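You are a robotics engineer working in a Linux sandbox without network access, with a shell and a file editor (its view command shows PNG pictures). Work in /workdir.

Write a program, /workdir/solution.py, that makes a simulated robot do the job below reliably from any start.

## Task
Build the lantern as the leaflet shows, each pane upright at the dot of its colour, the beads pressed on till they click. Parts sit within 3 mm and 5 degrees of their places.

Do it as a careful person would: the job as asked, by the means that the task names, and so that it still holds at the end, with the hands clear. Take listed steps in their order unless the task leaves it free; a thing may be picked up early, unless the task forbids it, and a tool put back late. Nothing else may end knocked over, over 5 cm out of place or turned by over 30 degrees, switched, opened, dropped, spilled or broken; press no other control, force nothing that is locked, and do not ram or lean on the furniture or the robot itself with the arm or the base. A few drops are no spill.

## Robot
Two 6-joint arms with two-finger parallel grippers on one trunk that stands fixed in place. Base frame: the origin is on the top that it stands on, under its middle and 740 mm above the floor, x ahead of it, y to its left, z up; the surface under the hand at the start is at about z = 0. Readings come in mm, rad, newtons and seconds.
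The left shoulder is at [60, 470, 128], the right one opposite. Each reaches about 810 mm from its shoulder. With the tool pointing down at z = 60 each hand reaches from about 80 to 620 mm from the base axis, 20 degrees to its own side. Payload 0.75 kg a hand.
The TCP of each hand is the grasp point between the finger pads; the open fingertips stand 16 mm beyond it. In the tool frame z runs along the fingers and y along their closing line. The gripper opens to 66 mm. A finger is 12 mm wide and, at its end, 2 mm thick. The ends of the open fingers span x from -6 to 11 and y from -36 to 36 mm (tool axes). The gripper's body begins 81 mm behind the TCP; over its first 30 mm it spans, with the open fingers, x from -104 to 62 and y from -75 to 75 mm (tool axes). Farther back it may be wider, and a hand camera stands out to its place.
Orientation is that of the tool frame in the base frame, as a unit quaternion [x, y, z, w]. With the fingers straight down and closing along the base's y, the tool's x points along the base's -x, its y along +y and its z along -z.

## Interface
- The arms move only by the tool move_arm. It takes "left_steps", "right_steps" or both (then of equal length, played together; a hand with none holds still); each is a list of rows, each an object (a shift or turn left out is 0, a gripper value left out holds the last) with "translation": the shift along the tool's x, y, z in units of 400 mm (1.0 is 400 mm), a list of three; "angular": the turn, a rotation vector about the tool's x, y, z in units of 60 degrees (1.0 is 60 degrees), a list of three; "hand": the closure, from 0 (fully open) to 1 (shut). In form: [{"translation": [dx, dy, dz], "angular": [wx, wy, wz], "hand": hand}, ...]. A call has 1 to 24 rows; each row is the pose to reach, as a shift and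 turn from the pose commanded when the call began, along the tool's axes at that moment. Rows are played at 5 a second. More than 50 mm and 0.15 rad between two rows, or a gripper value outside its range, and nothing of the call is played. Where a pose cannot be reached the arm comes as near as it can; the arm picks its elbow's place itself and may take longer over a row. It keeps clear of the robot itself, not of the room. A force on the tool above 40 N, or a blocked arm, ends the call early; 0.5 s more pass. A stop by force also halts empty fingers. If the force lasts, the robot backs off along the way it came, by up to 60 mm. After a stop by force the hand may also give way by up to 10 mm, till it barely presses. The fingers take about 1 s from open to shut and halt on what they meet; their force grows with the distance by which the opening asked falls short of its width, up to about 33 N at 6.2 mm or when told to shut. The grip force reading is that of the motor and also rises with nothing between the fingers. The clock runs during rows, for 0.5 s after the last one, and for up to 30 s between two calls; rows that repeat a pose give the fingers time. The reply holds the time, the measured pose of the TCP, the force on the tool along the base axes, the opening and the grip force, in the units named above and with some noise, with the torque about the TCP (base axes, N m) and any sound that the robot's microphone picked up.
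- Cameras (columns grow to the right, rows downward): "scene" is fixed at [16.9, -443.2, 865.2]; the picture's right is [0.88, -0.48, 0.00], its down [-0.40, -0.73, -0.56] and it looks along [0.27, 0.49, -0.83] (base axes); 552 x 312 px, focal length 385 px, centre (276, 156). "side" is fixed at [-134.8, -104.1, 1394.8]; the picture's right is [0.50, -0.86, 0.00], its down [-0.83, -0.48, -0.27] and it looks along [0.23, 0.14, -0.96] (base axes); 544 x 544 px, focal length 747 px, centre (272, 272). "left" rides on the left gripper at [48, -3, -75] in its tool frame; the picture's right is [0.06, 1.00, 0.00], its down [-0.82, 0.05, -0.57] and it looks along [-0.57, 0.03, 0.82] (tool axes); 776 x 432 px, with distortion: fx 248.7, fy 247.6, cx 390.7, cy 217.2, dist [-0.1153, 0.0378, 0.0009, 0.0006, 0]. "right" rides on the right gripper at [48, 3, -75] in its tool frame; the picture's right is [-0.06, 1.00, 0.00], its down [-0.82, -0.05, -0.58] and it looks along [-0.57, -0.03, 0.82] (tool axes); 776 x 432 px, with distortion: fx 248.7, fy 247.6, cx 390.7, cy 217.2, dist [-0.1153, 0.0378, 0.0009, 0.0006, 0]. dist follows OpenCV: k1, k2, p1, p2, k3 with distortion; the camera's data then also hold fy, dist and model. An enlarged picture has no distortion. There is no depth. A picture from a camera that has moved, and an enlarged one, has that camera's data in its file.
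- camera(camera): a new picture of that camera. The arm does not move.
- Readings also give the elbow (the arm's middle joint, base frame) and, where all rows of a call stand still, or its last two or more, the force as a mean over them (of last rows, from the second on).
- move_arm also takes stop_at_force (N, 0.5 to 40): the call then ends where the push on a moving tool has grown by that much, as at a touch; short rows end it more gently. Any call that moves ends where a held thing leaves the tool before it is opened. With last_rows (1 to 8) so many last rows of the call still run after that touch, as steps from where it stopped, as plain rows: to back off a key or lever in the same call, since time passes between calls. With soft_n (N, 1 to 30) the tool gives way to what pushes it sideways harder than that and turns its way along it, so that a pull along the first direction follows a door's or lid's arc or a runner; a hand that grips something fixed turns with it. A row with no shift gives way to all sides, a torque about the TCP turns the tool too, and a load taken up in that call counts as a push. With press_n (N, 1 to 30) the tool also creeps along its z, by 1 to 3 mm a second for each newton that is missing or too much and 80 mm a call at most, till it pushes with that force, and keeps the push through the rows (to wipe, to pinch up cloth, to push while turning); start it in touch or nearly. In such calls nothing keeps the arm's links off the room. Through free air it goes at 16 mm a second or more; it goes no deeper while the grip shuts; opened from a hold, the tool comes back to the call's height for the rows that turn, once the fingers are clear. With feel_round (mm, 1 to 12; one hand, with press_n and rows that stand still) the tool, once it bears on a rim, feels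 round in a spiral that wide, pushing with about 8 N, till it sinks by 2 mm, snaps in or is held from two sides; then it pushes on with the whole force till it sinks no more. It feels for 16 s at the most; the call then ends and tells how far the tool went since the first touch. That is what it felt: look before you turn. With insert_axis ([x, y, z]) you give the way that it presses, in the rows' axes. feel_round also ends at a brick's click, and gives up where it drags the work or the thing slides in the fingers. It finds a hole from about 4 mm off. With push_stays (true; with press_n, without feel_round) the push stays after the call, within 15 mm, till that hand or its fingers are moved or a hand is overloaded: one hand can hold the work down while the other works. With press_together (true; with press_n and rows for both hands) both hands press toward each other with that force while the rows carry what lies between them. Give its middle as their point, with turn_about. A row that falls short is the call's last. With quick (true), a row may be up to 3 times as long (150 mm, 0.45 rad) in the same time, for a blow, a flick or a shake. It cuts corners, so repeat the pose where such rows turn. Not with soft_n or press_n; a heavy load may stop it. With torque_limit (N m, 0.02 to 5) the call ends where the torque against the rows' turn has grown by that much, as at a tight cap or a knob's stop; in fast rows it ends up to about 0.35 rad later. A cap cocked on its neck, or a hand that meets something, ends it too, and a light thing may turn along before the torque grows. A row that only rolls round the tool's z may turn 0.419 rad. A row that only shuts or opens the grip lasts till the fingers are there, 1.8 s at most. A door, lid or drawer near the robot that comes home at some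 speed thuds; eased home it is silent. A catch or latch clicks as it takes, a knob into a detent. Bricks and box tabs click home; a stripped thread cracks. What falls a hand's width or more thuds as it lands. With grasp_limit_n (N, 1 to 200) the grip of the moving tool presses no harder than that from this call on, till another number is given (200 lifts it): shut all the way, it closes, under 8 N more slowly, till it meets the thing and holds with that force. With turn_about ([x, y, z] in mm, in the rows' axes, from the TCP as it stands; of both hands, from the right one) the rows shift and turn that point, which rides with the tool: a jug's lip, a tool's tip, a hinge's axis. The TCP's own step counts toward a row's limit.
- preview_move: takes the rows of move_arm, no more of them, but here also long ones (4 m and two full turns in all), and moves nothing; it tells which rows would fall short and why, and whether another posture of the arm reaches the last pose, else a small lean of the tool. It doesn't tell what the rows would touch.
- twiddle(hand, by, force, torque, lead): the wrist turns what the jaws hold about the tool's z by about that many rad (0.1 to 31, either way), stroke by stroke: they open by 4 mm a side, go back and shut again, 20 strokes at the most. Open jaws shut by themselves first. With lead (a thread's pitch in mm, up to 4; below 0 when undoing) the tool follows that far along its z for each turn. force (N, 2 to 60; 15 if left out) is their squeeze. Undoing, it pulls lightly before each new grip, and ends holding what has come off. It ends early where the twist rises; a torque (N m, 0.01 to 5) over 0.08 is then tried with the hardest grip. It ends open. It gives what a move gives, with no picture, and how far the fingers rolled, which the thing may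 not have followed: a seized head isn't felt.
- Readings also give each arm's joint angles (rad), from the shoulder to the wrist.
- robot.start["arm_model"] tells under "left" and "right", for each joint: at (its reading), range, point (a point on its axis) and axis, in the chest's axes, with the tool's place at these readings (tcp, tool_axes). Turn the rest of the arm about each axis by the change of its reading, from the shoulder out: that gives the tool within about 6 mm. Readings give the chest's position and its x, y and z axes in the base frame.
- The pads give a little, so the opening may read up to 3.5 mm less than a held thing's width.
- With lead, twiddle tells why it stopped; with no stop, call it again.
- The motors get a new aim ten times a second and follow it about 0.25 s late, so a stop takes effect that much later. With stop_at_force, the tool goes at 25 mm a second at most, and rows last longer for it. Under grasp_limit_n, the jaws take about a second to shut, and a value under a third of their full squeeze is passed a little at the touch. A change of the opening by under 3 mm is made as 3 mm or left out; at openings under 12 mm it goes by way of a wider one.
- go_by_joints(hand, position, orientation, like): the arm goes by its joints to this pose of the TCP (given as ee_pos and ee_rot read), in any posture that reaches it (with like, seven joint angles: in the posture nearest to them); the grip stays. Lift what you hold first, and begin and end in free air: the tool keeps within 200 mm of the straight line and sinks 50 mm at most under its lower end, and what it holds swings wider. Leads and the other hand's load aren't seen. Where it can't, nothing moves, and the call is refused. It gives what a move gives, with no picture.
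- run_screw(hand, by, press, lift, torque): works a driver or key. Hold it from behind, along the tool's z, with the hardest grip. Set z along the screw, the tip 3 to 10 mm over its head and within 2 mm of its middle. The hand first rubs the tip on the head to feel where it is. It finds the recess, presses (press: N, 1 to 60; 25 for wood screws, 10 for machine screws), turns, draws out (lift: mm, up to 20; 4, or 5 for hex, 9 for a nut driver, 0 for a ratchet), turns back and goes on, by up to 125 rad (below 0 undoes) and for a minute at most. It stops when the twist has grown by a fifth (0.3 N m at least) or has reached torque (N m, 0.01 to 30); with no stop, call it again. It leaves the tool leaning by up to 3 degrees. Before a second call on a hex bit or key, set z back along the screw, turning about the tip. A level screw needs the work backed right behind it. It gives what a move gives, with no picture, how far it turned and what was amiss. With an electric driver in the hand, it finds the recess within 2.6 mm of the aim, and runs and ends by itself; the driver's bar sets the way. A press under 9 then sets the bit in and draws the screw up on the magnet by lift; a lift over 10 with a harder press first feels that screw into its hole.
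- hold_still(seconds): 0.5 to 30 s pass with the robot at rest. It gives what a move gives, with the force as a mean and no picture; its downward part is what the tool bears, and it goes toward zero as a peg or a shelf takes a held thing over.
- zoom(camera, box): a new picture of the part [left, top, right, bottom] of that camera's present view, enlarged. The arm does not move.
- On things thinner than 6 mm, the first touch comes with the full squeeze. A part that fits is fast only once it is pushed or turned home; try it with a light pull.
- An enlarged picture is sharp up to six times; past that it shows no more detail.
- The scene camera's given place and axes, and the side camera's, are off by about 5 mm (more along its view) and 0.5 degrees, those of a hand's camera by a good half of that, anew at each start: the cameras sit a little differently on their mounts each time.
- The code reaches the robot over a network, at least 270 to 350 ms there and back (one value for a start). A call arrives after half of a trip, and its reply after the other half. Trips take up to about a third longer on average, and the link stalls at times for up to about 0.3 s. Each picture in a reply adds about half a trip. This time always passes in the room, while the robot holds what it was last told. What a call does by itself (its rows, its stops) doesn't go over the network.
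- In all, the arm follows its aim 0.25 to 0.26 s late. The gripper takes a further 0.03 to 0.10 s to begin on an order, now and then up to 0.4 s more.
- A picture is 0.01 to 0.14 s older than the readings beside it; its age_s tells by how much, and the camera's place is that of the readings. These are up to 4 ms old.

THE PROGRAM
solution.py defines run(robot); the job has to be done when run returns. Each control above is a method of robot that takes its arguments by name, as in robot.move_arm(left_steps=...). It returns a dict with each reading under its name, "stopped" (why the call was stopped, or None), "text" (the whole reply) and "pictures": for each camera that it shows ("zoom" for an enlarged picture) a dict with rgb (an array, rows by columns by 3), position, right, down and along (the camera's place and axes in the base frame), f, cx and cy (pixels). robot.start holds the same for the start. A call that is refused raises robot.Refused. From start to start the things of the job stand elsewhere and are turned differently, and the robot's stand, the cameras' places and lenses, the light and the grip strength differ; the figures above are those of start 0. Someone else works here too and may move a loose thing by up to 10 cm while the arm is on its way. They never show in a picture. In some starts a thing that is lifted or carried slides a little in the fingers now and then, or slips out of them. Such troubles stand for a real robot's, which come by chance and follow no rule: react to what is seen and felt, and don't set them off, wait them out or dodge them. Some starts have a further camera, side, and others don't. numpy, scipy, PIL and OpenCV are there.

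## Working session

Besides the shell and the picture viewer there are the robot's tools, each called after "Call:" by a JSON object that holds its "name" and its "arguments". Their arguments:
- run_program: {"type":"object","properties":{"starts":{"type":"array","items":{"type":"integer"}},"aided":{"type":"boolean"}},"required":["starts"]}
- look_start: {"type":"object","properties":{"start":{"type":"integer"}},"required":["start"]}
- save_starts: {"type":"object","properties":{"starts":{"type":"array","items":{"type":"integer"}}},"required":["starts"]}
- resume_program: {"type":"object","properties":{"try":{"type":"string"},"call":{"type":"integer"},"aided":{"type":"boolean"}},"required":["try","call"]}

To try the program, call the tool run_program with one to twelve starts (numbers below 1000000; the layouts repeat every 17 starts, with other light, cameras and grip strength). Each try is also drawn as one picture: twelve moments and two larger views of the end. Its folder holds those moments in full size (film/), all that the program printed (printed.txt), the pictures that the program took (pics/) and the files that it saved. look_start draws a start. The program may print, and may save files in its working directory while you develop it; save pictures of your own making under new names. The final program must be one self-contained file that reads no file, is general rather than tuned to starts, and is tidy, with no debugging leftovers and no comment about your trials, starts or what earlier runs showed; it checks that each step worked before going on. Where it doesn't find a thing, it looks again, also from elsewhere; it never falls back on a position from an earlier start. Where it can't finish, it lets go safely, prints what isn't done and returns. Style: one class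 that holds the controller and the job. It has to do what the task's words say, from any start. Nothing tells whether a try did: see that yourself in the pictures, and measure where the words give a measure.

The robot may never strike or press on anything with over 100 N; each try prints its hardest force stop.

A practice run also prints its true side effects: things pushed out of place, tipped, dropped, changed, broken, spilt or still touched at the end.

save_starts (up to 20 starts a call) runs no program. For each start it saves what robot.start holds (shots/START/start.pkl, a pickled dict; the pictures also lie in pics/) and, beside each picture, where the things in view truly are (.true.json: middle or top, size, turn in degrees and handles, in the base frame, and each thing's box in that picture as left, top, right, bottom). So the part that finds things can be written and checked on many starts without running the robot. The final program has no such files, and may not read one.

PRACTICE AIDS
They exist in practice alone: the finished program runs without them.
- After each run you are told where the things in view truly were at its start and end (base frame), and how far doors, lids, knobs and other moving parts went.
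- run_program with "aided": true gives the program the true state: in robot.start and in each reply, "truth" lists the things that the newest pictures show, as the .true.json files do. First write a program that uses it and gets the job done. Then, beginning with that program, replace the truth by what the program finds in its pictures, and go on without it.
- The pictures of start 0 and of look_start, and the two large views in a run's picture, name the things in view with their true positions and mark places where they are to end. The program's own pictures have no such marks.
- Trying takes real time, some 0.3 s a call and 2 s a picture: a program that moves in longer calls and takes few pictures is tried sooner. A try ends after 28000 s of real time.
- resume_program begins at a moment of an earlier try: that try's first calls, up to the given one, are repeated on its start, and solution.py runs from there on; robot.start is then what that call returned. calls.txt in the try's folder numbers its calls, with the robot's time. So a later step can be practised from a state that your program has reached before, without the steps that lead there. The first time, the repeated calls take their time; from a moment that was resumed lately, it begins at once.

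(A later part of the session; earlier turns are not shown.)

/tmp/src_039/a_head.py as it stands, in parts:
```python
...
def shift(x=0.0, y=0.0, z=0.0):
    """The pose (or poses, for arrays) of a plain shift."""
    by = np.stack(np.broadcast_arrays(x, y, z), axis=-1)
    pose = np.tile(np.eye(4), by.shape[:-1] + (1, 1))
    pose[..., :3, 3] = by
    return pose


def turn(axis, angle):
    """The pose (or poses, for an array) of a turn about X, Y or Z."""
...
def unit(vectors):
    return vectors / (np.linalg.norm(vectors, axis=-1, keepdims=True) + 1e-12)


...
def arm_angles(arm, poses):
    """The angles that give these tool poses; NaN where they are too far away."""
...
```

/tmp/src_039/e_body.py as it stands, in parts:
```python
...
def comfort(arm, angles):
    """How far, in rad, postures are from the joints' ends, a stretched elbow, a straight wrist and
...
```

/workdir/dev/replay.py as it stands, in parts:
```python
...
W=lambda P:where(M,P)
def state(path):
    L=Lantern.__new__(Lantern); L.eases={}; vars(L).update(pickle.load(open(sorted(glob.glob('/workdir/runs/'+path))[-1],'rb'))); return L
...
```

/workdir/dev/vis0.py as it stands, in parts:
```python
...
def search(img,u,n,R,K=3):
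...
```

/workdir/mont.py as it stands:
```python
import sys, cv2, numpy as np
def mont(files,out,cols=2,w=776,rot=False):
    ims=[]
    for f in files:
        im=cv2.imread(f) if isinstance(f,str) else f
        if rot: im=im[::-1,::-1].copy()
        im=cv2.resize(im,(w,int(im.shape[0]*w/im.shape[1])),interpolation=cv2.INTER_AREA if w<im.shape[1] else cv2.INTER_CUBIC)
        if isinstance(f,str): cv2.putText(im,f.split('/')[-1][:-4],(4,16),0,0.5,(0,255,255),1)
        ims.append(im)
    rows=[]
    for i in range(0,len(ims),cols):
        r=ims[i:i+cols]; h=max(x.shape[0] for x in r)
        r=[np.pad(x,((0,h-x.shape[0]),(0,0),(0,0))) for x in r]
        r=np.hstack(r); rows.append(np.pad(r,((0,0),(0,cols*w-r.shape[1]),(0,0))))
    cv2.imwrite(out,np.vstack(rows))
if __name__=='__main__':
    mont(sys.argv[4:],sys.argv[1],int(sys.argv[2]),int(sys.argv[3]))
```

View /workdir/m1.png

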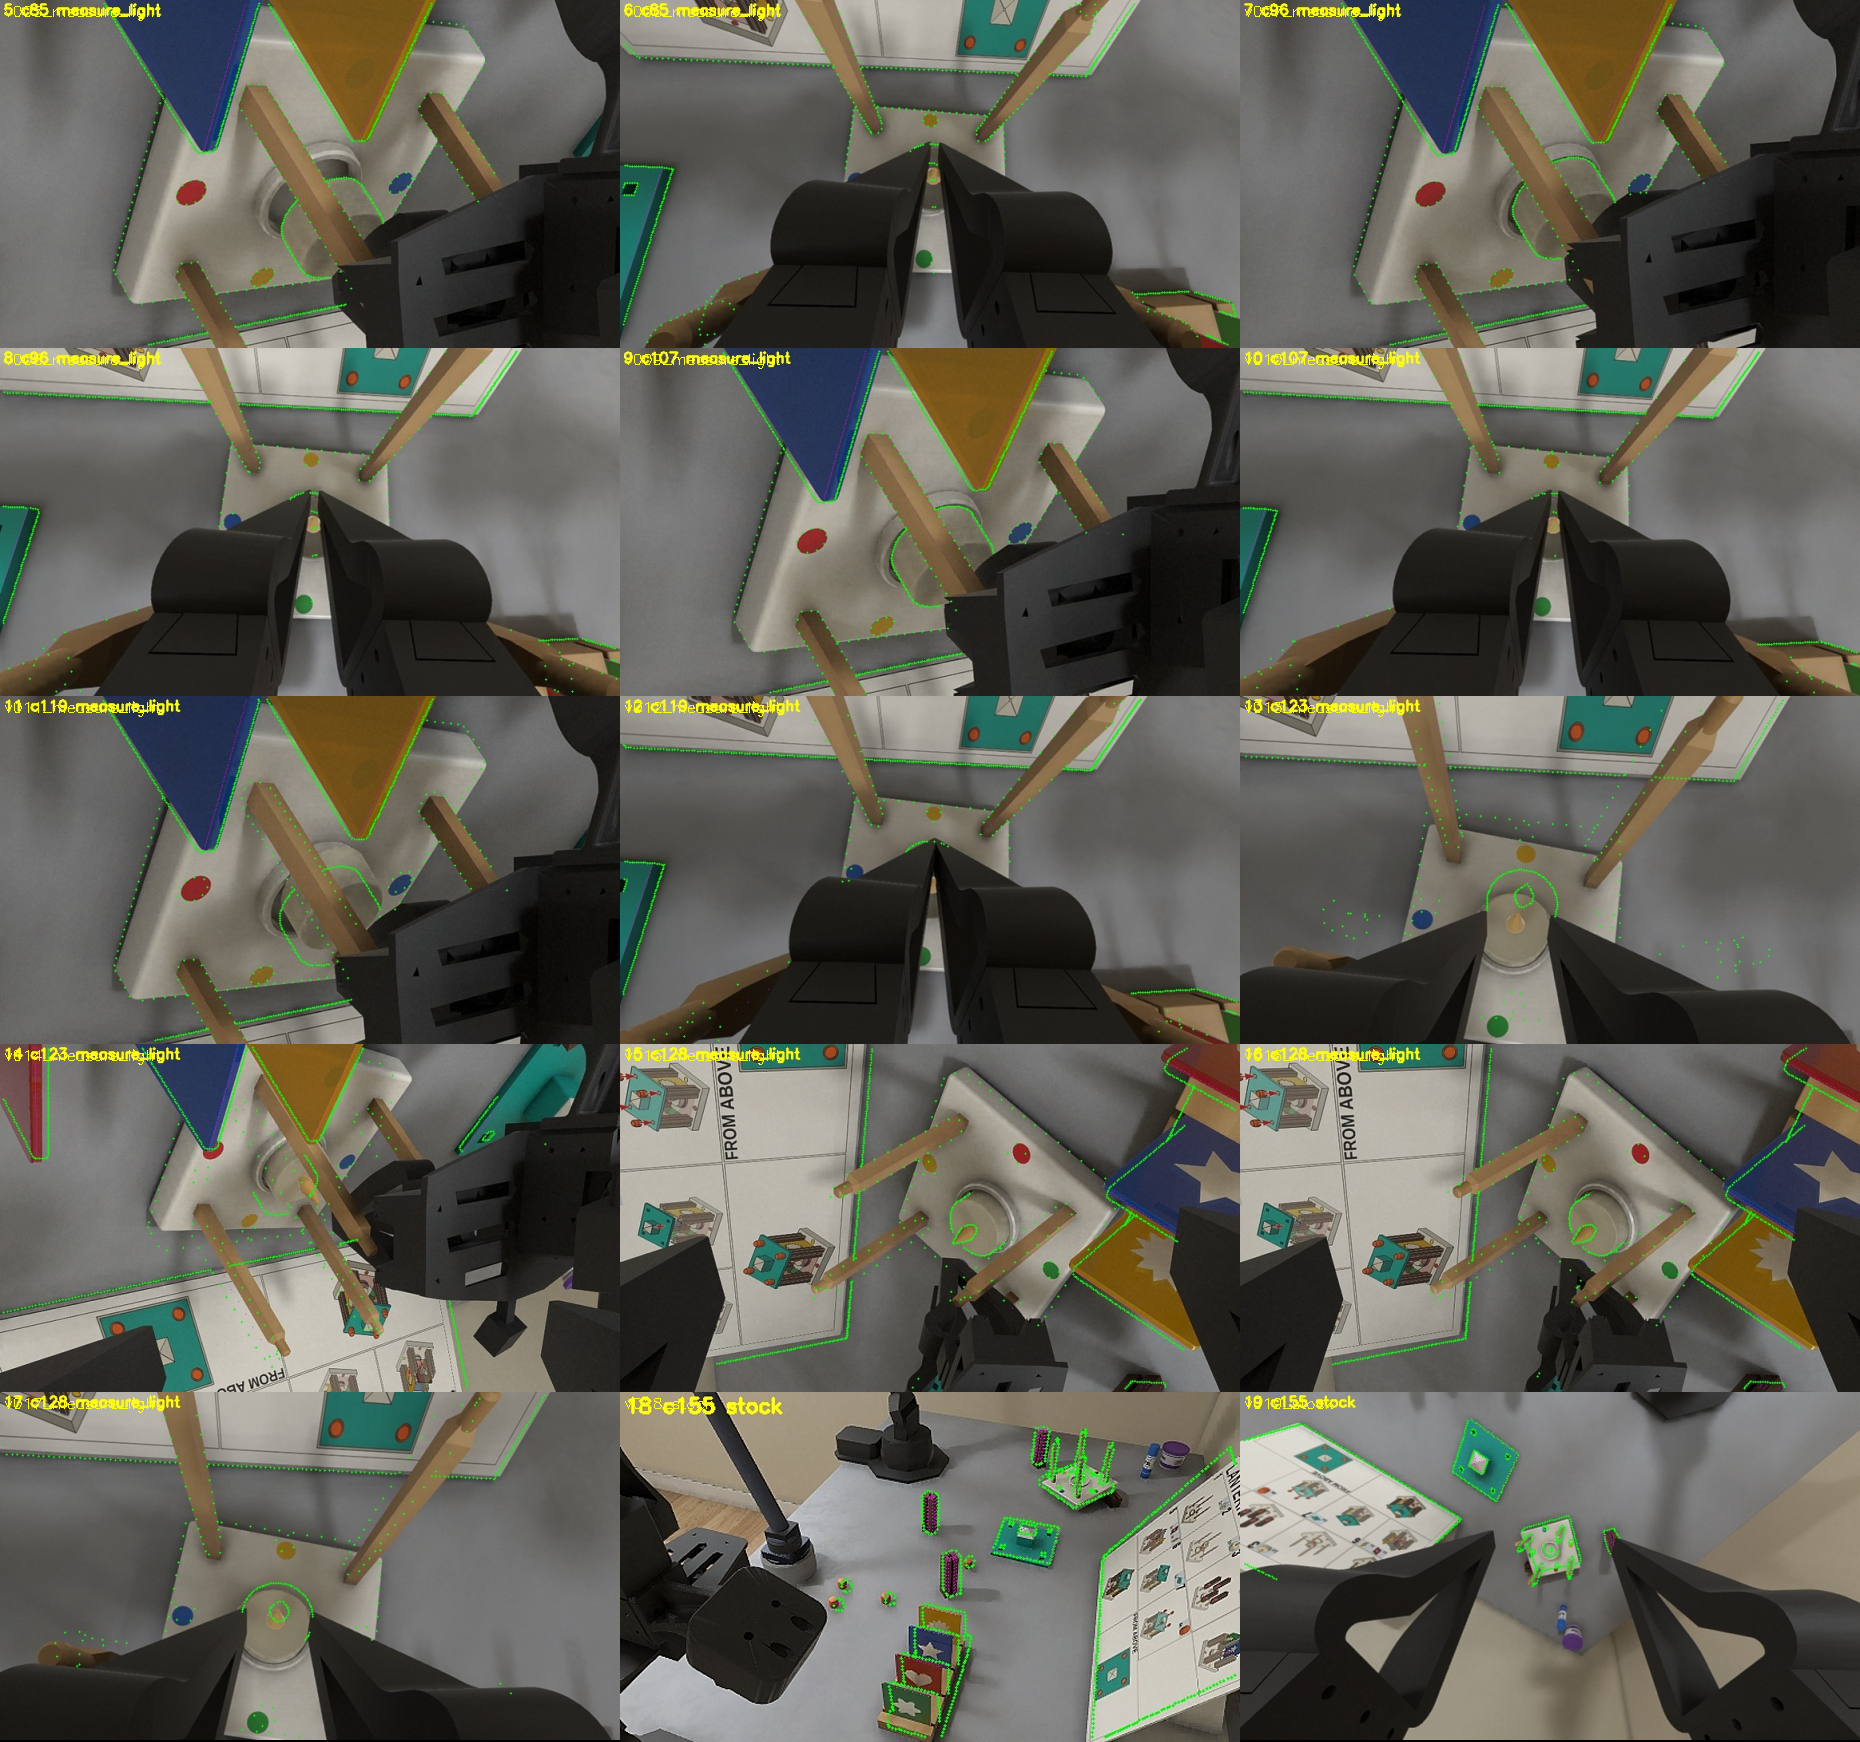

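```bash
cd /workdir/dev; export OMP_NUM_THREADS=1; cat > t13.py <<'E'
from replay import *
L=state('039_start64/ck_*survey*')
print(W(L.base.local))
for h in HANDS:
  arm=L.arms[h]; d=unit((arm.root-L.base.local)[:2,3]); az=np.arctan2(d[1],d[0]); print(h,np.linalg.norm((arm.root-L.base.local)[:2,3]))
  for tilt in (0,5,10,15,20):
    out=[]
    for z in (32,60,87,120,152):
        P=shift(*L.base.local[:2,3],z)@turn(Z,az)@turn(Y,tilt*DEG)@turn(Z,np.pi)@turn(Y,np.pi)
        a=arm_angles(arm,P); out.append(f'{a[2]:.2f}/{comfort(arm,a[None])[0]:.2f}')
    print(tilt,out)
print(arm.low,arm.high)
E
python3 t13.py; cd ..; dev/lb 039_start76 'choose light' 'CHECK|find |find_|try_out|take_stock' 150 | head -70
```

```text
(467.7 -21.1 0.0|0.0 0.0 -1.1)
left 636.9657696159491
0 ['nan/-1.00', 'nan/-1.00', 'nan/-1.00', 'nan/-1.00', 'nan/-1.00']
5 ['nan/-1.00', 'nan/-1.00', 'nan/-1.00', 'nan/-1.00', 'nan/-1.00']
10 ['nan/-1.00', 'nan/-1.00', 'nan/-1.00', 'nan/-1.00', 'nan/-1.00']
15 ['-0.42/0.09', '-0.33/0.08', '-0.16/-0.09', 'nan/-1.00', 'nan/-1.00']
20 ['-0.64/0.12', '-0.58/0.10', '-0.51/0.09', '-0.37/0.09', '-0.05/-0.20']
right 605.8106614812234
0 ['nan/-1.00', 'nan/-1.00', 'nan/-1.00', 'nan/-1.00', 'nan/-1.00']
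5 ['-0.34/0.09', '-0.21/-0.04', 'nan/-1.00', 'nan/-1.00', 'nan/-1.00']
10 ['-0.59/0.09', '-0.52/0.09', '-0.43/0.10', '-0.25/-0.00', 'nan/-1.00']
15 ['-0.76/0.11', '-0.71/0.10', '-0.65/0.09', '-0.54/0.09', '-0.38/0.10']
20 ['-0.90/0.15', '-0.86/0.13', '-0.81/0.11', '-0.73/0.10', '-0.62/0.09']
[-3.04  0.15 -2.91 -3.08 -1.85 -3.03] [3.06 3.19 0.16 3.03 2.18 3.08]
62 choose light left at (332.1 169.0 0|0 0 0) tilt 0
65 locate light True gain 0.66 (332.1 168.1 2.1|0 0 0)
69 close_on gap 33.8 force 33.2 (0.7 0 20.1|155.6 -90.2 0)
70 RAISE in advance RuntimeError('the light has left the fingers')
74  ['heard: thud']
87 follow_base (251.7 17.8 0|0 0 2.2)
87 choose light left at (321.5 438.5 0|0 0 0) tilt 0
90 locate light True gain 0.61 (321.9 438.3 0|0 0 0)
96 RAISE in close_on RuntimeError('the fingers missed the light')
113 follow_base (251.9 16.7 0|0 0 2.0)
113 choose light left at (320.6 438.0 0|0 0 0) tilt 0
116 locate light True gain 0.61 (321.1 437.5 -0.1|0 0 0)
122 RAISE in close_on RuntimeError('the fingers missed the light')
138 follow_base (252.3 17.9 0|0 0 1.9)
138 choose light left at (320.2 438.4 0|0 0 0) tilt 0
141 locate light True gain 0.59 (320.3 438.0 0|0 0 0)
147 RAISE in close_on RuntimeError('the fingers missed the light')
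165 follow_base (251.8 17.9 0|0 0 1.9)
165 choose light left at (319.7 439.4 0|0 0 0) tilt 0
168 locate light True gain 0.59 (320.4 438.0 -0.1|0 0 0)
174 RAISE in close_on RuntimeError('the fingers missed the light')
190 follow_base (252.0 17.5 0|0 0 2.0)
190 choose light left at (319.9 437.7 0|0 0 0) tilt 0
193 locate light True gain 0.58 (320.4 437.5 -0.4|0 0 0)
199 RAISE in close_on RuntimeError('the fingers missed the light')
215 follow_base (251.9 17.5 0|0 0 1.9)
215 choose light left at (319.0 439.3 0|0 0 0) tilt 0
218 locate light True gain 0.61 (319.7 438.7 0.1|0 0 0)
224 RAISE in close_on RuntimeError('the fingers missed the light')
```

```bash
cd /workdir; dev/lb 039_start68 'fit_roof' 'CHECK|find |find_|try_out|take_stock|poise' 130 | head -120
```

```text
584 choose bead left at (191.3 -37.2 0|0 0 0) tilt 10
590 locate bead True gain 0.88 be89/66 (189.6 -39.0 0|0 0 0)
595 close_on gap 17.3 force 32.6 (-3.2 0 20.9|-121.9 122.2 -10.6)
604 measure True part (1.0 0.4 -1.0|-0.1 2.5 0) base (-0.4 0.5 0|0 0 0) wr [0.9 -0.7 -0.1] S51 1:34/5:51 be51/127
607 measure True part (0.1 0 0.3|0 0 0) base (-0.1 0.2 0|0 0 0.1) wr [-0.2 0.1 0.1] S57 be57/108
611 sink 7.1 0 (0.4 -0.3 8.9|-0.2 0 0) F 1 -1 8
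612 sink 4.9 0 (0.3 -0.6 8.7|-0.7 0 0.1) F 0 3 7
613 sink 7.2 5 (0.4 -0.5 8.7|-0.5 -0.2 0) F -1 3 8
614 sink 7.2 10 (0 2.1 4.1|0.6 0 0) F 0 2 9
615 sink 0.5 0 (-0.8 0.6 2.1|0.4 0.1 -0.1) F 0 1 7
618 measure True part (-1.3 -0.1 -2.9|0 0.2 0) base (0 0 0|0 0 0) wr [-0.1 -0.1 -0.2] S55 0.25:42/1:51/5:55 be55/95
618 enter True
619 sink 0.8 0 (-0.6 2.1 4.6|0.2 0.1 -0.1) F -2 1 11
620 sink 3.1 5 (-0.7 2.1 4.6|0.2 0.1 -0.1) F -2 4 12
621 sink 3.1 10 (-0.7 2.1 4.5|0.2 0.1 -0.1) F -1 6 14
622 sink 3.0 15 (-0.9 1.6 1.9|0.4 0.3 0) F -3 3 16
623 sink 0.3 20 (-1.0 1.4 -0.4|0.5 0.2 -0.1) F -1 0 24
624 sink -1.9 25 (-0.9 1.2 -0.5|0.3 0.1 -0.1) F 0 -2 31
625 sink -2.0 30 (-1.0 1.2 -0.6|0.3 0.2 0.1) F -1 2 36
628 insert True
630 measure True part (2.2 2.2 2.4|-0.4 0.3 0) base (-0.2 -0.3 0|0 0 -0.1) wr S57 be57/112
630 check [2.9 3.12 1.87] 0.5 False
630 check False
630 choose bead left at (292.3 113.6 117.9|-0.5 -0.2 21.7) tilt 10
637 measure True part (0 -0.2 0.2|-0.1 0 0) base (0.1 0.8 0|0 0 0) wr S55 be55/63
643 RAISE in close_on RuntimeError('the fingers missed the bead')
662 follow_base (316.1 56.4 0|0 0 65.8)
662 choose bead left at (293.4 115.7 118.0|-0.5 -0.2 20.8) tilt 10
666 measure True part (-6.1 -10.0 1.9|4.8 1.8 0.2) base (-0.9 0.5 0|0 0 0.4) wr S49 1:0/5:49 be49/67
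670 close_on gap 16.6 force 32.7 (-1.1 0 19.7|-151.3 87.3 -13.3)
678 measure True part (-1.0 0.4 0.8|0 0 0) base (-0.2 -0.4 0|0 0 0) wr [0.8 -0.4 -0.3] S45 be45/125
681 measure True part (-0.5 0.1 0.6|0.1 0.3 0) base (-0.2 -0.7 0|0 0 0.1) wr [-1.2 0.5 0.2] S60 0.25:41/1:39/5:60 be60/105
687 sink 8.7 0 (0.7 -1.3 12.3|-0.4 0 -0.2) F 2 -4 12
688 sink 10.8 5 (0.7 -1.3 12.2|-0.5 0.1 -0.1) F 3 -5 13
689 sink 10.7 10 (0.7 -1.2 12.0|-0.5 0.1 -0.1) F 2 -3 16
693 measure True part (0.5 -0.3 -0.8|0 0 0) base (-0.1 0.7 0|0 0 0.1) wr [1.2 -0.6 -0.2] S38 0.25:21/1:38/5:31 be38/110
700 sink 8.3 0 (0.3 -1.3 11.5|-0.4 -0.2 -0.1) F 0 1 14
701 sink 10.0 5 (1.3 -2.1 10.6|-0.6 -0.3 -0.1) F 0 2 14
702 sink 9.0 10 (1.2 -2.0 9.7|-0.7 -0.2 -0.1) F 0 2 14
706 measure True part (-0.1 0.1 0|0 0 0) base (0.1 0.2 0|0 0 0) wr [-0.2 0.1 -0.1] S36 0.25:36/1:42/5:45 be36/106
713 sink 4.6 0 (-0.8 0.7 8.5|-0.1 0.1 -0.1) F 0 -2 13
714 sink 7.0 5 (-1.0 0.6 8.4|-0.2 -0.1 -0.1) F -2 2 13
715 sink 6.9 10 (-1.0 0.6 8.3|-0.1 -0.2 0.2) F 0 -2 18
719 measure True part (0 0 0|0 0 0) base (-0.1 0 0|0 0 0) wr [0. 0. 0.] S36 0.25:36/1:37/5:45 be36/108
723 sink 6.5 0 (0.1 -0.8 8.5|-0.1 0 -0.1) F 4 -5 9
724 sink 4.5 0 (0.2 -0.9 8.5|-0.2 0 -0.1) F 2 -5 12
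725 sink 6.9 5 (0.1 -0.9 8.4|-0.3 0 -0.2) F 0 0 9
726 sink 6.9 10 (0.1 -0.9 8.4|-0.3 0 -0.2) F -1 0 13
730 measure True part (0.1 -0.5 -2.6|0.1 -1.0 0) base (0 0 0|0 0 0) wr [0. -0.1 0.1] S51 0.25:31/1:32/5:51 be51/97
732 sink 7.1 0 (0.4 0.2 11.0|-0.1 0.1 0) F 0 1 9
733 sink 9.5 5 (0.5 0.2 10.9|-0.2 -0.1 0.1) F 0 -1 12
734 sink 9.4 10 (0.4 0.1 10.8|-0.2 0 0) F -1 2 12
738 measure True part (0 0 0|0 0 0) base (0 0 0|0 0 0) wr [-0. 0.1 -0.2] S53 be53/95
740 sink 6.8 0 (-0.2 0.3 10.8|0 0 0.1) F -1 1 10
741 sink 9.3 5 (-0.2 0.3 10.8|0 0 0.1) F 2 -3 13
742 sink 9.3 10 (-0.2 0.3 10.7|-0.1 0 0) F -3 4 12
746 measure True part (0 0 0|0 0 0) base (0 0 0|0 0 0) wr [-0. 0.1 0. ] S47 be47/95
751 sink 6.7 0 (-0.8 0.1 10.6|0.2 0.3 0) F 0 -2 13
752 sink 9.1 5 (-0.8 0.1 10.5|-0.1 0.1 -0.2) F -2 4 9
753 sink 9.0 10 (-0.8 0.1 10.5|-0.1 0.1 -0.1) F 0 1 16
755 enter False
756 insert False
766 measure True part (0.6 0.5 0.2|0 0 0) base (0.3 -0.4 0|0 0 -0.1) wr [0.4 -0.5 -0.2] S48 be48/117
769 measure True part (0 0 0|0 0 0) base (0.2 0.5 0|0 0 -0.1) wr [0. 0.2 0.1] S39 0.25:39/1:39/5:40 be39/104
772 sink 7.3 0 (0.5 -0.1 10.8|-0.2 0.1 0.2) F 2 -2 12
773 sink 9.3 5 (0.5 -0.2 10.9|-0.2 -0.1 0.1) F -1 4 7
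774 sink 9.4 10 (0.5 -0.2 10.9|-0.2 -0.1 -0.1) F 1 0 15
778 measure True part (0 0 0|0 0 0) base (-0.2 0.2 0|0 0 0) wr [-0.2 0.2 -0. ] S35 0.25:35/1:38/5:39 be35/97
782 sink 6.8 0 (0.1 0.2 10.8|0 -0.2 0.1) F 1 -2 13
783 sink 9.3 5 (0.1 0.2 10.8|0 -0.2 0) F -1 2 11
784 sink 9.3 10 (0 0.1 10.8|-0.1 -0.1 -0.2) F -3 5 13
788 measure True part (0 0 0|0 0 0) base (0.2 -0.1 0|0 0 0) wr [0. -0.1 -0. ] S38 0.25:38/1:42/5:36 be38/96
793 sink 7.0 0 (0.5 0.8 10.9|0.1 0 0) F 0 2 12
794 sink 9.4 5 (0.6 0.6 10.9|-0.2 0 -0.2) F -1 2 10
795 sink 9.4 10 (0.5 0.6 10.8|-0.1 -0.1 0) F 1 0 16
799 measure True part (0 0 0|0 0 0) base (-0.1 0 0|0 0 0) wr [0.1 0. 0.1] S35 0.25:35/1:41/5:40 be35/98
802 sink 6.9 0 (-0.1 -0.3 10.8|-0.1 -0.1 0) F 1 -3 12
803 sink 9.3 5 (-0.1 -0.2 10.7|-0.1 -0.1 -0.2) F 0 2 12
804 sink 9.2 10 (-0.1 -0.4 10.6|-0.2 0 -0.2) F -3 6 12
808 measure True part (0.1 0 0|0 0 0) base (-0.1 0 0|0 0 0) wr [-0.1 0. -0.1] S37 0.25:37/1:38/5:38 be37/97
811 sink 6.8 0 (0.1 0.4 10.8|0.2 -0.1 0) F 1 -1 12
812 sink 9.3 5 (0.1 0.4 10.7|0 -0.2 -0.2) F 0 -1 12
813 sink 9.2 10 (0.1 0.3 10.6|0 -0.1 0) F -4 6 12
817 measure True part (-0.1 0 -0.1|0 0 0) base (0 0 0|0 0 0) wr [0. -0.2 0.1] S41 0.25:41/1:38/5:41 be41/95
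819 sink 7.0 0 (-0.1 0.3 10.8|0 0 0.1) F 1 -2 12
820 sink 9.3 5 (-0.1 0.1 10.8|0.1 -0.2 0) F 0 3 10
821 sink 9.3 10 (-0.2 0.1 10.8|0.1 0.1 0.1) F -2 4 13
825 measure True part (0.1 0 0|0 0 0) base (0 -0.1 0|0 0 0) wr [-0.2 0.2 -0.1] S37 0.25:37/1:36/5:36 be37/95
827 sink 6.5 0 (-0.1 0.1 10.5|0 -0.2 0.1) F -2 3 10
828 sink 9.0 5 (-0.2 0 10.5|-0.1 0 -0.1) F 1 0 11
829 sink 9.0 10 (-0.2 -0.1 10.4|-0.2 0 0.1) F -2 4 13
831 enter False
832 insert False
840 choose bead left at (181.4 100.4 0|0 0 90.0) tilt 20
843 locate bead True gain 0.42 be44/72 (182.6 100.1 0.5|0 0 90.0)
849 RAISE in close_on RuntimeError('the fingers missed the bead')
865 follow_base (315.9 55.2 0|0 0 66.1)
865 choose bead left at (182.9 101.3 0|0 0 0) tilt 10
869 locate bead True gain 0.57 be53/66 (182.2 101.7 0.7|0 0 0)
874 close_on gap 16.3 force 32.7 (-2.7 0 21.2|170.7 45.6 15.1)
884 measure True part (-1.3 0.2 -0.3|0 0 0) base (0.2 -0.1 0|0 0 0.2) wr [0.6 -0.6 -0.2] S36 1:36/5:35 be36/136
887 measure True part (0 0 0.1|0 0 0) base (-0.1 0 0|0 0 0.1) wr [0. 0.1 -0.2] S35 0.25:35/1:38/5:42 be35/114
892 sink 8.1 0 (0.2 -0.8 9.1|0.1 -0.2 -0.1) F -1 -2 4
893 sink 5.1 0 (0.7 -0.6 8.1|-0.1 -0.3 -0.1) F 1 -2 10
894 sink 6.6 5 (0.7 -0.7 7.9|0 -0.2 -0.1) F -2 5 7
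895 sink 6.4 10 (0.8 -0.8 7.8|0.1 -0.1 -0.1) F -2 3 14
899 measure True part (0 0 -0.1|0 0 0) base (0.1 0.1 0|0 0 0) wr [-0.1 -0.1 -0. ] S37 0.25:37/1:39/5:41 be37/101
901 sink 6.9 0 (-0.3 0.3 8.0|-0.1 0 0.1) F 1 0 7
902 sink 4.0 0 (-0.3 0.3 8.0|-0.1 0.1 -0.1) F 3 -2 11
903 sink 6.5 5 (-0.3 0.3 8.0|0 0 -0.1) F 2 -3 12
904 sink 6.5 10 (-0.2 0.2 7.9|0 -0.1 -0.1) F 1 -1 16
908 measure True part (0.1 0 0|0 0 0) base (0 0 0|0 0 0) wr [0.1 0.1 0.1] S36 0.25:36/1:42/5:40 be36/109
911 sink 6.3 0 (0.1 0 8.1|-0.3 -0.1 0.1) F 1 -2 10
912 sink 4.1 0 (0.1 0.1 8.1|-0.2 0 0.1) F 2 -2 11
913 sink 6.6 5 (0.1 0.1 8.1|0.1 0.1 -0.2) F 1 1 11
914 sink 6.6 10 (0.2 0 8.0|0.1 0.1 -0.2) F 1 -1 15
918 measure True part (-0.1 -0.1 0|0 0 0) base (0 0.1 0|0 0 0) wr [-0.1 0. 0.1] S34 0.25:34/1:40/5:32 be34/104
922 sink 7.2 0 (-0.6 0.2 8.1|0 0.1 0.1) F 0 -1 7
923 sink 4.1 0 (-0.5 0.3 8.1|0.1 -0.1 0.1) F 1 -2 13
924 sink 6.6 5 (-0.3 0.2 8.1|0 -0.2 0) F -1 2 11
```

```bash
cd /workdir; for k in light post pane roof bead; do echo $k; for r in runs/03[89]_*; do awk -v k=$k '/choose /{c=$4} /close_on gap/{if(c==k) printf "%s ", $5}' $r/log.txt; done; echo; done; python3 mont.py m1.png 4 470 $(grep -l . runs/039_start68/v*.jpg | awk -F/ '{print $0}' | grep bead | sed -n '1,24p'); ls runs/039_start68/v*bead.jpg | wc -l
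```

```text
light
35.6 35.6 35.3 35.6 35.5 35.7 35.5 35.5 35.6 35.6 35.6 35.6 5.5 35.6 35.4 35.6 35.6 35.6 35.8 35.6 4.8 35.5 35.6 35.7 33.8 35.7 35.7 35.4 35.7 35.1 34.4 35.7 
post
23.0 23.0 23.0 23.0 23.0 23.0 22.9 23.2 23.2 23.2 23.1 22.9 22.8 23.8 23.0 23.0 23.0 23.0 22.9 23.0 22.7 23.0 23.0 23.2 23.2 23.2 23.2 23.1 22.9 22.9 23.1 22.8 22.8 22.8 23.2 23.1 23.1 22.9 23.1 23.2 23.2 23.0 23.0 22.9 23.2 22.9 23.2 23.0 23.0 23.0 23.0 23.1 22.8 23.1 22.8 23.0 23.0 23.0 22.9 22.9 22.9 23.2 23.2 23.1 22.9 23.0 23.0 23.0 23.0 23.0 23.0 23.0 23.0 23.2 23.2 23.2 23.2 23.1 23.1 23.1 23.1 22.9 22.9 22.9 22.9 22.8 23.2 23.2 23.2 
pane
1.8 1.8 1.8 1.8 1.9 1.9 1.9 1.9 1.9 1.9 1.8 1.8 2.0 1.8 1.8 1.8 1.8 2.0 1.8 1.9 1.8 1.8 1.8 1.9 1.9 1.9 1.9 1.9 1.9 1.9 1.9 1.8 1.8 1.8 1.8 2.0 2.0 2.0 2.0 2.0 2.0 2.4 1.8 1.8 1.8 1.8 2.0 1.8 2.0 1.8 2.0 1.8 1.8 1.8 2.0 1.8 2.0 1.8 1.8 1.8 2.0 2.0 2.0 2.0 2.0 1.7 1.7 1.7 2.0 1.7 1.7 1.7 1.7 1.8 1.8 1.8 1.8 2.0 2.0 2.0 2.0 2.0 1.8 1.9 1.8 1.8 1.8 1.9 1.9 1.9 1.9 1.9 1.9 1.9 1.9 1.9 1.8 1.8 1.8 1.8 1.8 1.8 1.8 1.8 1.9 1.9 1.9 1.9 1.9 1.9 1.9 1.9 1.9 1.9 1.9 2.0 1.7 1.7 1.7 1.7 1.7 1.7 2.0 2.0 1.7 1.9 1.9 1.9 1.9 1.9 1.9 1.9 1.9 1.9 1.9 1.9 1.9 
roof
33.1 32.9 33.1 33.0 33.0 32.9 33.0 33.2 33.0 33.1 33.1 33.0 33.0 32.9 33.0 33.1 33.1 33.0 32.9 33.1 
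bead
16.6 16.6 17.3 16.6 17.1 17.4 17.1 16.7 16.9 16.5 16.6 17.2 16.5 17.3 17.1 16.3 16.6 17.0 16.6 16.6 16.6 16.7 17.1 16.7 17.4 16.4 16.4 16.9 16.9 16.4 16.8 16.8 16.8 16.9 16.7 16.7 16.5 16.5 17.1 16.5 17.4 16.6 16.6 16.6 16.6 16.5 16.5 16.8 17.2 16.5 17.3 17.3 16.5 16.7 16.4 16.7 17.4 17.3 16.6 16.3 16.6 15.8 16.2 16.6 16.6 16.6 16.3 16.3 17.1 16.3 16.7 16.7 16.7 17.0 17.4 16.6 16.3 17.0 16.3 17.1 16.7 17.5 
186
```

View /workdir/m1.png

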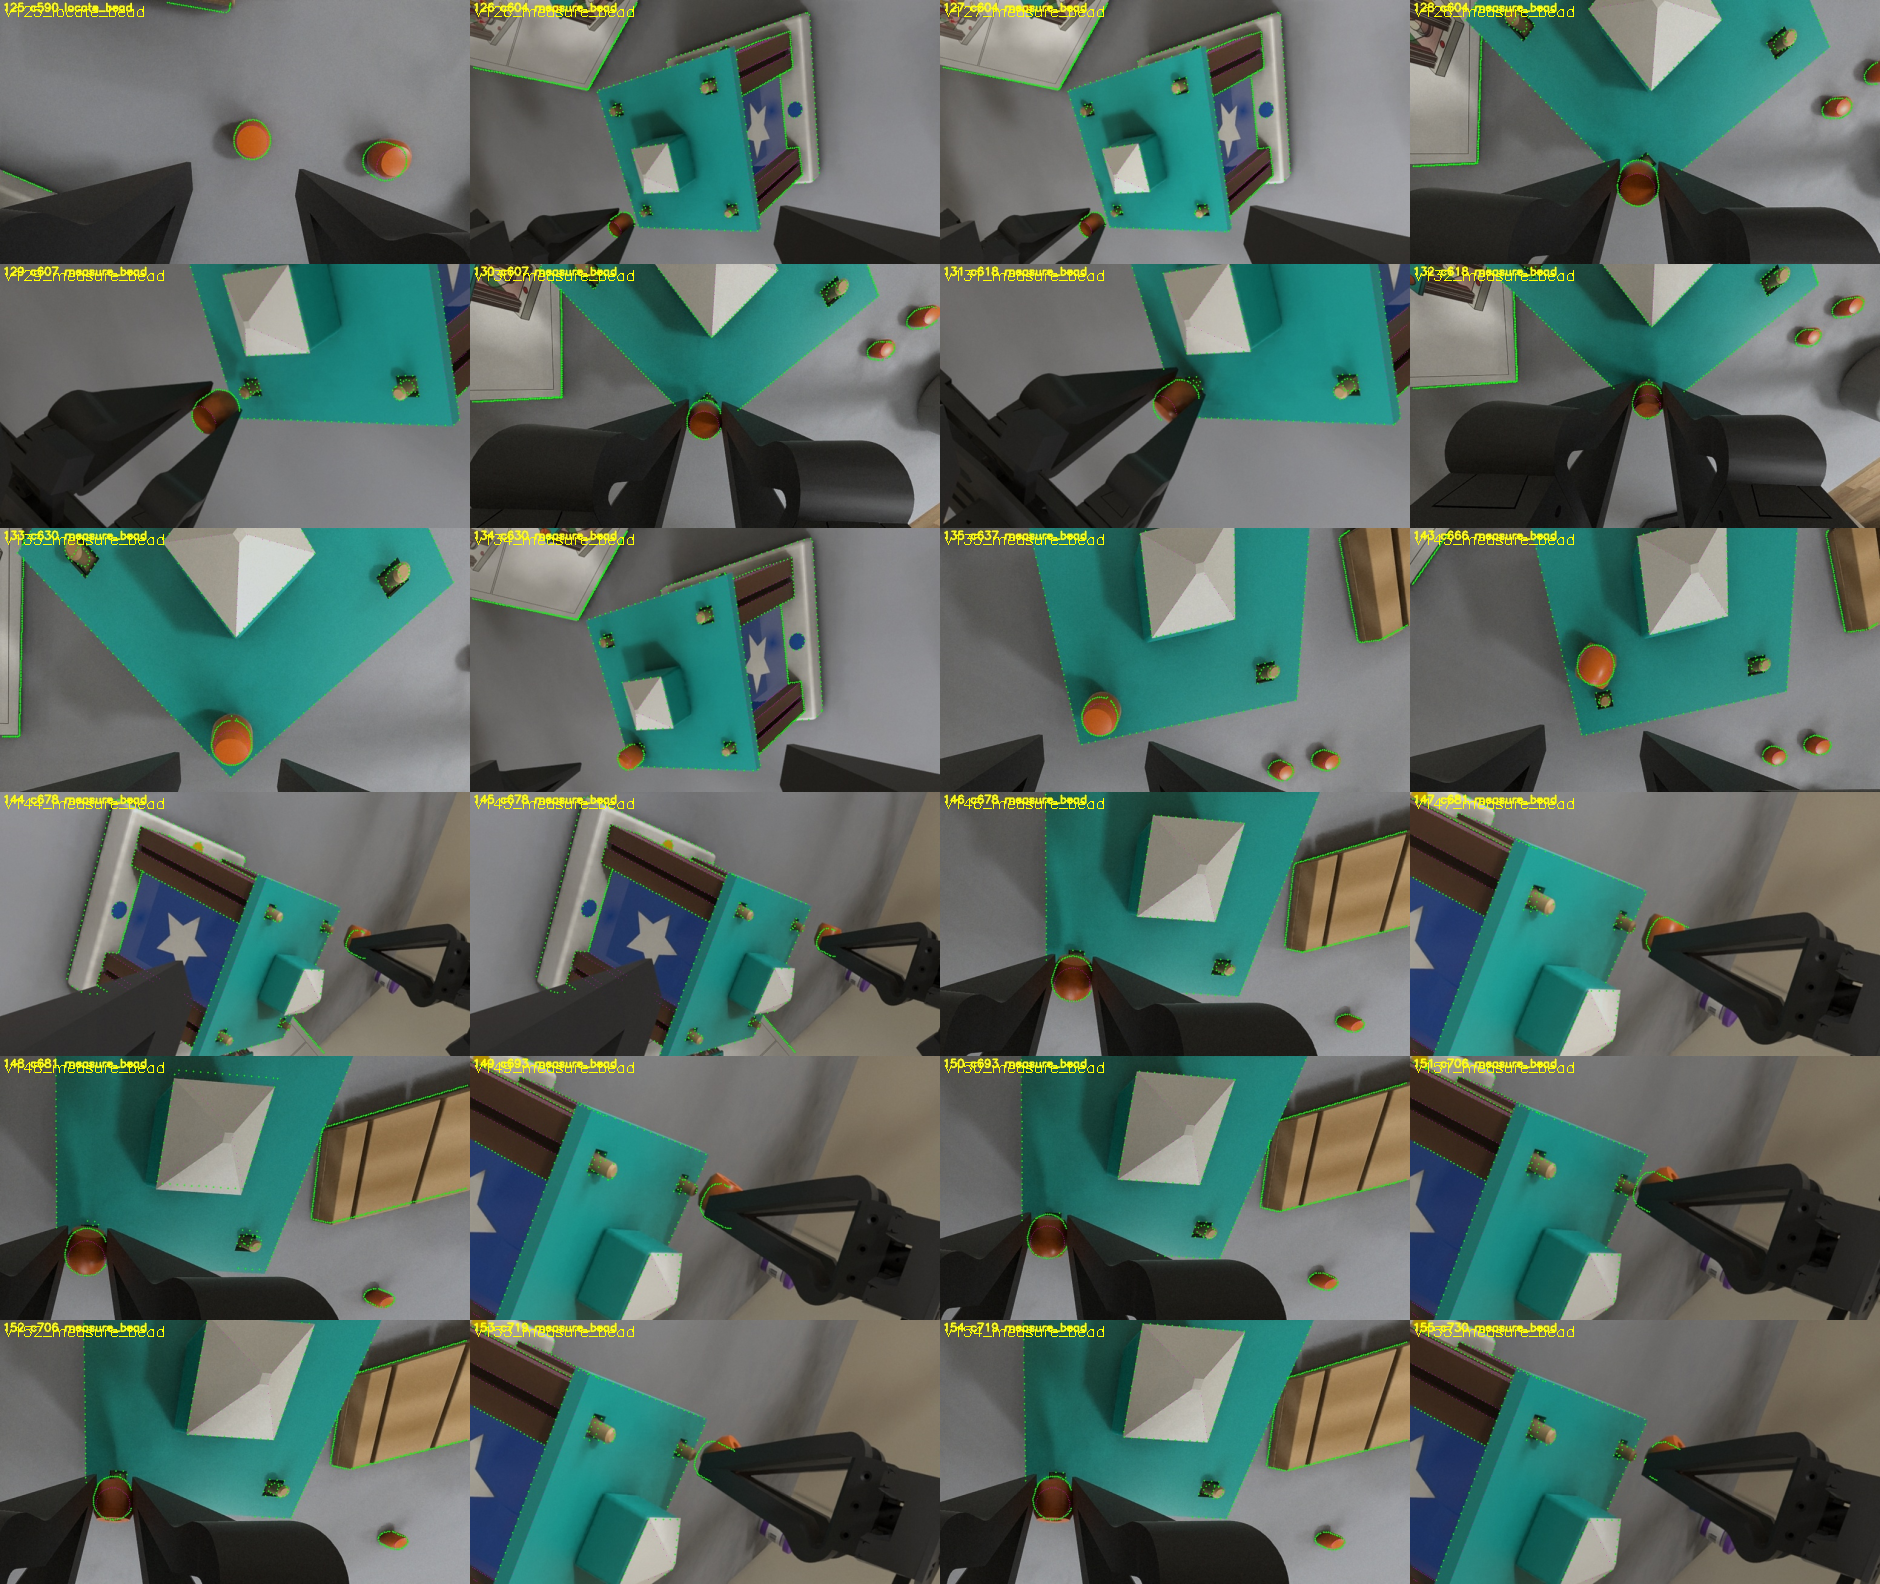

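```bash
cd /workdir; sed -n '/def bead_shape/,/^def /p;/def light_shape/,/^def /p;/def base_shape/,/^def /p' src/b_shapes.py | head -70; cat > dev/stat_bead.py <<'E'
import sys,re,glob
for run in sorted(sum((glob.glob(f'/workdir/runs/{p}*') for p in sys.argv[1:]),[])):
    kind=None; out=[]; cur=''
    for l in open(run+'/log.txt'):
        if m:=re.search(r'choose (\w+) (\w+) .* tilt (\d+)',l):
            kind=m[1]
            if kind=='bead': out.append(f'{m[2][0]}{m[3]}:')
        if kind!='bead': continue
        if m:=re.search(r'sink \S+ (\d+) \((\S+) (\S+) (\S+)\|',l): out[-1]+=f' {"" if m[1]=="0" else m[1]+"N"}{float(m[4]):.1f}'
        if 'heard' in l: out[-1]+=' '+re.search(r'heard: ([^\']*)',l)[1].upper()[:6]
        if re.search(r'\] enter ',l): out[-1]+=' E' if 'True' in l else ' X'
        if re.search(r'\] measure ',l): out[-1]+=' |'
        if 'press_top' in l: out[-1]+=' P'
    print(run[-11:]); [print('  ',re.sub(r'( \|)+',' |',o)[:210]) for o in out[:6]]
E
python3 dev/stat_bead.py 039
```

```text
def base_shape():
    lines, boxes = [("white", slab(62, 62, DECK, 3.0))], [box(62, 62, 0, DECK), box(22, 22, DECK, DECK + 2.5)]
    for at in np.array(CORNERS) * PITCH:
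        rod = loft([oblong(half, half, z, at) for half, z in ((4, DECK), (4, 112), (2.7, 116))], (0,), True)
        tip = loft([circle(r, z, at, 16) for r, z in ((2.7, 116), (3, 121), (3, 123), (2, ROD_TIP))])
        lines += [("wood", rod), ("wood", tip)]
        boxes.append(box(4, 4, DECK, ROD_TIP, at))
    dots = circle(DOT_OUT, DECK, count=4)
    lines += [("dot", mark(circle(6, DECK, at, 24), filled=True)) for at in dots]
    signs = [(1.0, "white", oblong(56, 56, DECK, corner=12)), (-1.0, "white", oblong(80, 80, 10, corner=20)),
             (1.0, "dot", dots), (-1.0, "dot", circle(32, DECK, count=8)),
             (1.0, "wood", np.vstack([oblong(PITCH, PITCH, z) for z in (45, 100)]))]
    return shape(lines, boxes, signs)


@functools.cache
def post_shape():
def light_shape():
    lines = [("ivory", loft([circle(19, 0), circle(19, 15), circle(18, 16)])),
             ("wood", loft([circle(r, z, count=16) for r, z in ((3, 16), (4.8, 23), (0.6, 36))]))]
    signs = [(1.0, "cream", circle(12, 13, count=8)), (-1.0, "cream", circle(34, 8, count=12)),
             (0.3, "wood", circle(1, 25, count=1)), (0.5, "table", circle(36, 0, count=8))]
    return shape(lines, [box(19, 19, 0, 16), box(4.8, 4.8, 16, 36)], signs, symmetry=24)


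@functools.cache
def bead_shape():
def bead_shape():
    lines = [("amber", loft([circle(r, z) for r, z in ((7, 0.3), (8.7, 3.3), (8.7, 14), (7.1, 17.6))], (3,)))]
    signs = [(1.0, "orange", circle(3, 9, count=4)), (-1.0, "orange", circle(20, 9, count=12)),
             (0.4, "table", circle(22, 0, count=8))]
    return shape(lines, [box(9, 9, 0, 18)], signs, symmetry=24, spacing=6.0)


@functools.cache
def pane_shape(colour):
039_start52
   l10: | 7.2 7.0 5N6.9 10N6.8 | 7.8 6.2 5N5.1 10N-0.3 | E 0.3 5N0.2 10N-0.0 SNAP 15N-2.0 |
   r10:
   r10: | 8.1 4.5 2.0 | E 1.7 5N1.7 10N1.5 15N1.4 20N-1.2 25N-5.6 | 3.8 0.2 -0.4 5N-0.6 10N-0.8 15N-1.6 SNAP 20N-2.0 P |
   r10: | 6.2 3.7 1.6 | E 1.0 5N1.0 10N0.8 SNAP 15N-0.1 |
   l20: | 7.0 7.0 5N6.9 10N7.0 | 8.1 6.3 5N5.7 10N3.6 | E 0.5 0.4 5N0.3 10N0.3 15N0.0 SNAP 20N-1.1 |
039_start54
   l10: | 6.7 2.5 | E 0.7 5N0.6 SNAP 10N-0.1 |
   r10:
   r10: | 8.8 6.6 5.9 5N5.8 10N5.6 | 8.0 6.9 5N6.9 10N6.8 | 9.2 9.3 5N9.3 10N9.3 | 8.8 5N8.8 10N8.7 | 9.2 5N9.3 10N9.3 | 7.4 5.6 5N3.4 10N2.1 | E 2.1 5N2.2 10N2.5 15N2.3 20N-4.2 -4.1 5N-4.1 10N-4.1 15N-4.2 20N-4.2
   r10: | 8.6 5.6 1.9 | E 1.8 5N1.7 10N1.6 15N-0.2 SNAP 20N-1.3 |
   l10: | 7.9 7.0 5N6.9 10N6.8 | 6.6 6.2 5N6.0 10N5.9 | 6.2 4.3 5N4.0 10N-0.5 | E -0.8 5N-1.4 10N-1.5 SNAP 15N-2.5 |
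039_start56
   l10: | 7.9 6.0 5N1.2 | E 0.2 5N0.2 10N0.2 15N-0.1 SNAP 20N-2.8 |
   l10: | 8.0 5N4.1 0.9 | E 0.7 5N0.7 10N0.6 SNAP 15N-0.7 |
   r10: | 7.9 6.3 5N6.1 10N0.8 | E 1.0 5N0.9 10N0.9 15N0.8 20N-1.0 25N-3.0 30N-3.2 | 1.8 -0.2 -0.5 5N-0.7 10N-0.8 15N-1.6 SNAP 20N-2.0 P |
   r20: | 8.0 5.7 4.2 5N1.0 | E 0.6 SNAP 5N-0.2 |
039_start60
   r10: | 7.7 4.7 1.9 | E 1.7 5N1.5 10N1.3 15N0.9 SNAP 20N-2.7 |
   r10: | 8.0 7.0 5N2.1 | E 2.4 5N2.2 10N2.0 SNAP 15N0.9 |
   r20: | 7.9 4.1 1.6 | E 1.1 5N1.0 SNAP 10N0.1 |
   r10: | 6.9 5.5 5N0.7 | E 0.4 SNAP 5N-0.4 |
039_start64
039_start68
   l10: | 8.9 8.7 5N8.7 10N4.1 2.1 | E 4.6 5N4.6 10N4.5 15N1.9 20N-0.4 25N-0.5 30N-0.6 |
   l10: |
   l10: | 12.3 5N12.2 10N12.0 | 11.5 5N10.6 10N9.7 | 8.5 5N8.4 10N8.3 | 8.5 8.5 5N8.4 10N8.4 | 11.0 5N10.9 10N10.8 | 10.8 5N10.8 10N10.7 | 10.6 5N10.5 10N10.5 X | 10.8 5N10.9 10N10.9 | 10.8 5N10.8 10N10.8 | 10.9 5
   l20:
   l10: | 9.1 8.1 5N7.9 10N7.8 | 8.0 8.0 5N8.0 10N7.9 | 8.1 8.1 5N8.1 10N8.0 | 8.1 8.1 5N8.1 10N8.0 | 8.1 8.1 5N8.1 10N8.1 | 7.8 7.8 5N7.8 10N7.7 | 8.0 8.0 5N7.9 10N7.8 X | 9.3 5N9.2 10N9.2 | 10.4 5N10.4 10N10.3 |
   l20:
039_start72
   l10: | 6.6 1.7 | E -0.4 5N-0.5 10N-0.6 15N-1.5 20N-2.3 25N-2.7 30N-3.1 | 1.7 -2.2 -3.7 5N-4.1 10N-4.2 15N-4.0 20N-4.4 25N-4.6 SNAP 30N-5.1 P |
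   l30: | 6.4 5.6 5N2.9 | E -0.1 SNAP -1.3 |
   l40: | 6.4 2.5 | E 1.4 5N1.3 10N1.3 15N1.0 20N0.5 25N-3.0 -2.3 5N-2.5 10N-2.6 15N-2.7 20N-2.7 25N-2.7 SNAP 30N-3.1 POP | 2.0 -1.1 -1.2 5N-1.0 10N-2.0 15N-2.1 20N-2.0 25N-2.2 30N-2.0 35N-1.9 P | -0.1 -0.8 5N-1.1
   r20:
   l10: | 6.8 5.7 5N5.6 10N5.4 | 6.8 4.4 2.0 | E | 0.6 -2.9 -3.9 5N-4.2 10N-4.7 SNAP 15N-4.8 P |
039_start74
   l10: | 9.1 9.0 5N8.9 10N8.9 | 9.0 5N8.9 10N8.9 | 9.3 5N9.3 10N9.2 | 9.2 5N9.2 10N9.2 | 9.0 9.0 5N8.9 10N8.8 | 8.8 5N8.7 10N8.7 | 8.8 5N8.8 10N8.8 X | 8.4 5N8.4 10N8.3 | 8.4 5N8.3 10N8.3 | 8.1 8.1 5N8.1 10N8.0 |
   l10: | 10.4 5N10.3 10N10.1 | 9.8 5N9.8 10N9.3 | 9.1 5N9.1 10N9.1 | 9.7 5N9.7 10N9.7 | 9.6 5N9.6 10N9.2 | 10.6 5N10.6 10N10.6 | 10.7 5N10.7 10N10.7 X | 6.5 3.2 0.9 | E SNAP -0.3 |
   l10: | 7.1 1.9 | E 1.1 5N1.1 10N1.1 15N0.9 20N-2.5 -2.3 5N-2.3 10N-2.4 15N-2.5 20N-2.5 25N-2.7 30N-2.8 | 1.1 0.1 5N0.0 10N-0.2 15N-0.5 SNAP 20N-0.7 P |
   l10: | 5.3 2.0 | E 1.4 5N1.3 10N1.1 SNAP 15N0.1 |
039_start76
039_start78
   l10:
   l10: | 7.9 6.0 5N5.4 10N5.2 | 6.6 5.1 5N4.7 10N0.1 | E -0.6 5N-0.7 10N-0.9 15N-2.9 SNAP 20N-3.8 |
   l10: | 7.4 6.2 5N5.5 10N0.5 | E | 2.7 0.6 0.3 5N0.2 10N-0.0 15N-1.0 SNAP 20N-1.2 P |
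   l10: | 12.6 10.8 5N8.5 10N6.4 | 7.3 7.3 5N7.3 10N7.2 | 6.2 5.7 5N5.6 10N0.6 | E 0.6 5N0.5 10N0.3 SNAP 15N-0.7 |
   l10: | 6.0 3.2 2.5 | E 2.0 5N1.8 10N-3.5 -3.9 5N-4.0 10N-4.5 | 1.0 0.3 5N0.3 10N0.4 15N0.2 SNAP 20N-0.6 P |
039_start82
   l10: | 8.4 5.9 3.9 5N1.5 | E -0.9 5N-1.0 SNAP 10N-2.0 |
   l10: | 6.9 3.8 1.0 | E 0.1 5N0.0 SNAP 10N-0.9 |
   r20:
   l10: | 6.5 4.3 2.1 | 8.1 6.6 5N1.5 | E 1.0 5N1.0 SNAP 10N-0.1 |
   l10: | 6.5 0.9 | E 0.1 5N0.0 10N-0.1 SNAP 15N-1.1 |
039_start84
   l10: | 6.0 1.4 | E 0.6 5N0.6 10N0.5 15N0.3 20N-0.7 25N-2.7 30N-4.0 | 1.9 1.6 5N1.4 10N0.9 15N0.8 20N0.7 SNAP 25N-0.0 P |
   l10: | 7.0 3.7 1.4 | E 0.8 5N0.8 10N0.7 15N0.4 20N-1.1 25N-2.2 30N-3.9 | 1.5 0.6 5N0.8 10N0.7 15N0.5 SNAP 20N-0.3 P |
   l10: | 6.4 2.8 | E 1.0 0.9 5N0.9 10N0.8 15N0.7 SNAP 20N-0.2 |
   l10: | 5.8 1.9 | E 0.7 5N0.6 10N0.6 SNAP 15N-0.6 |
```

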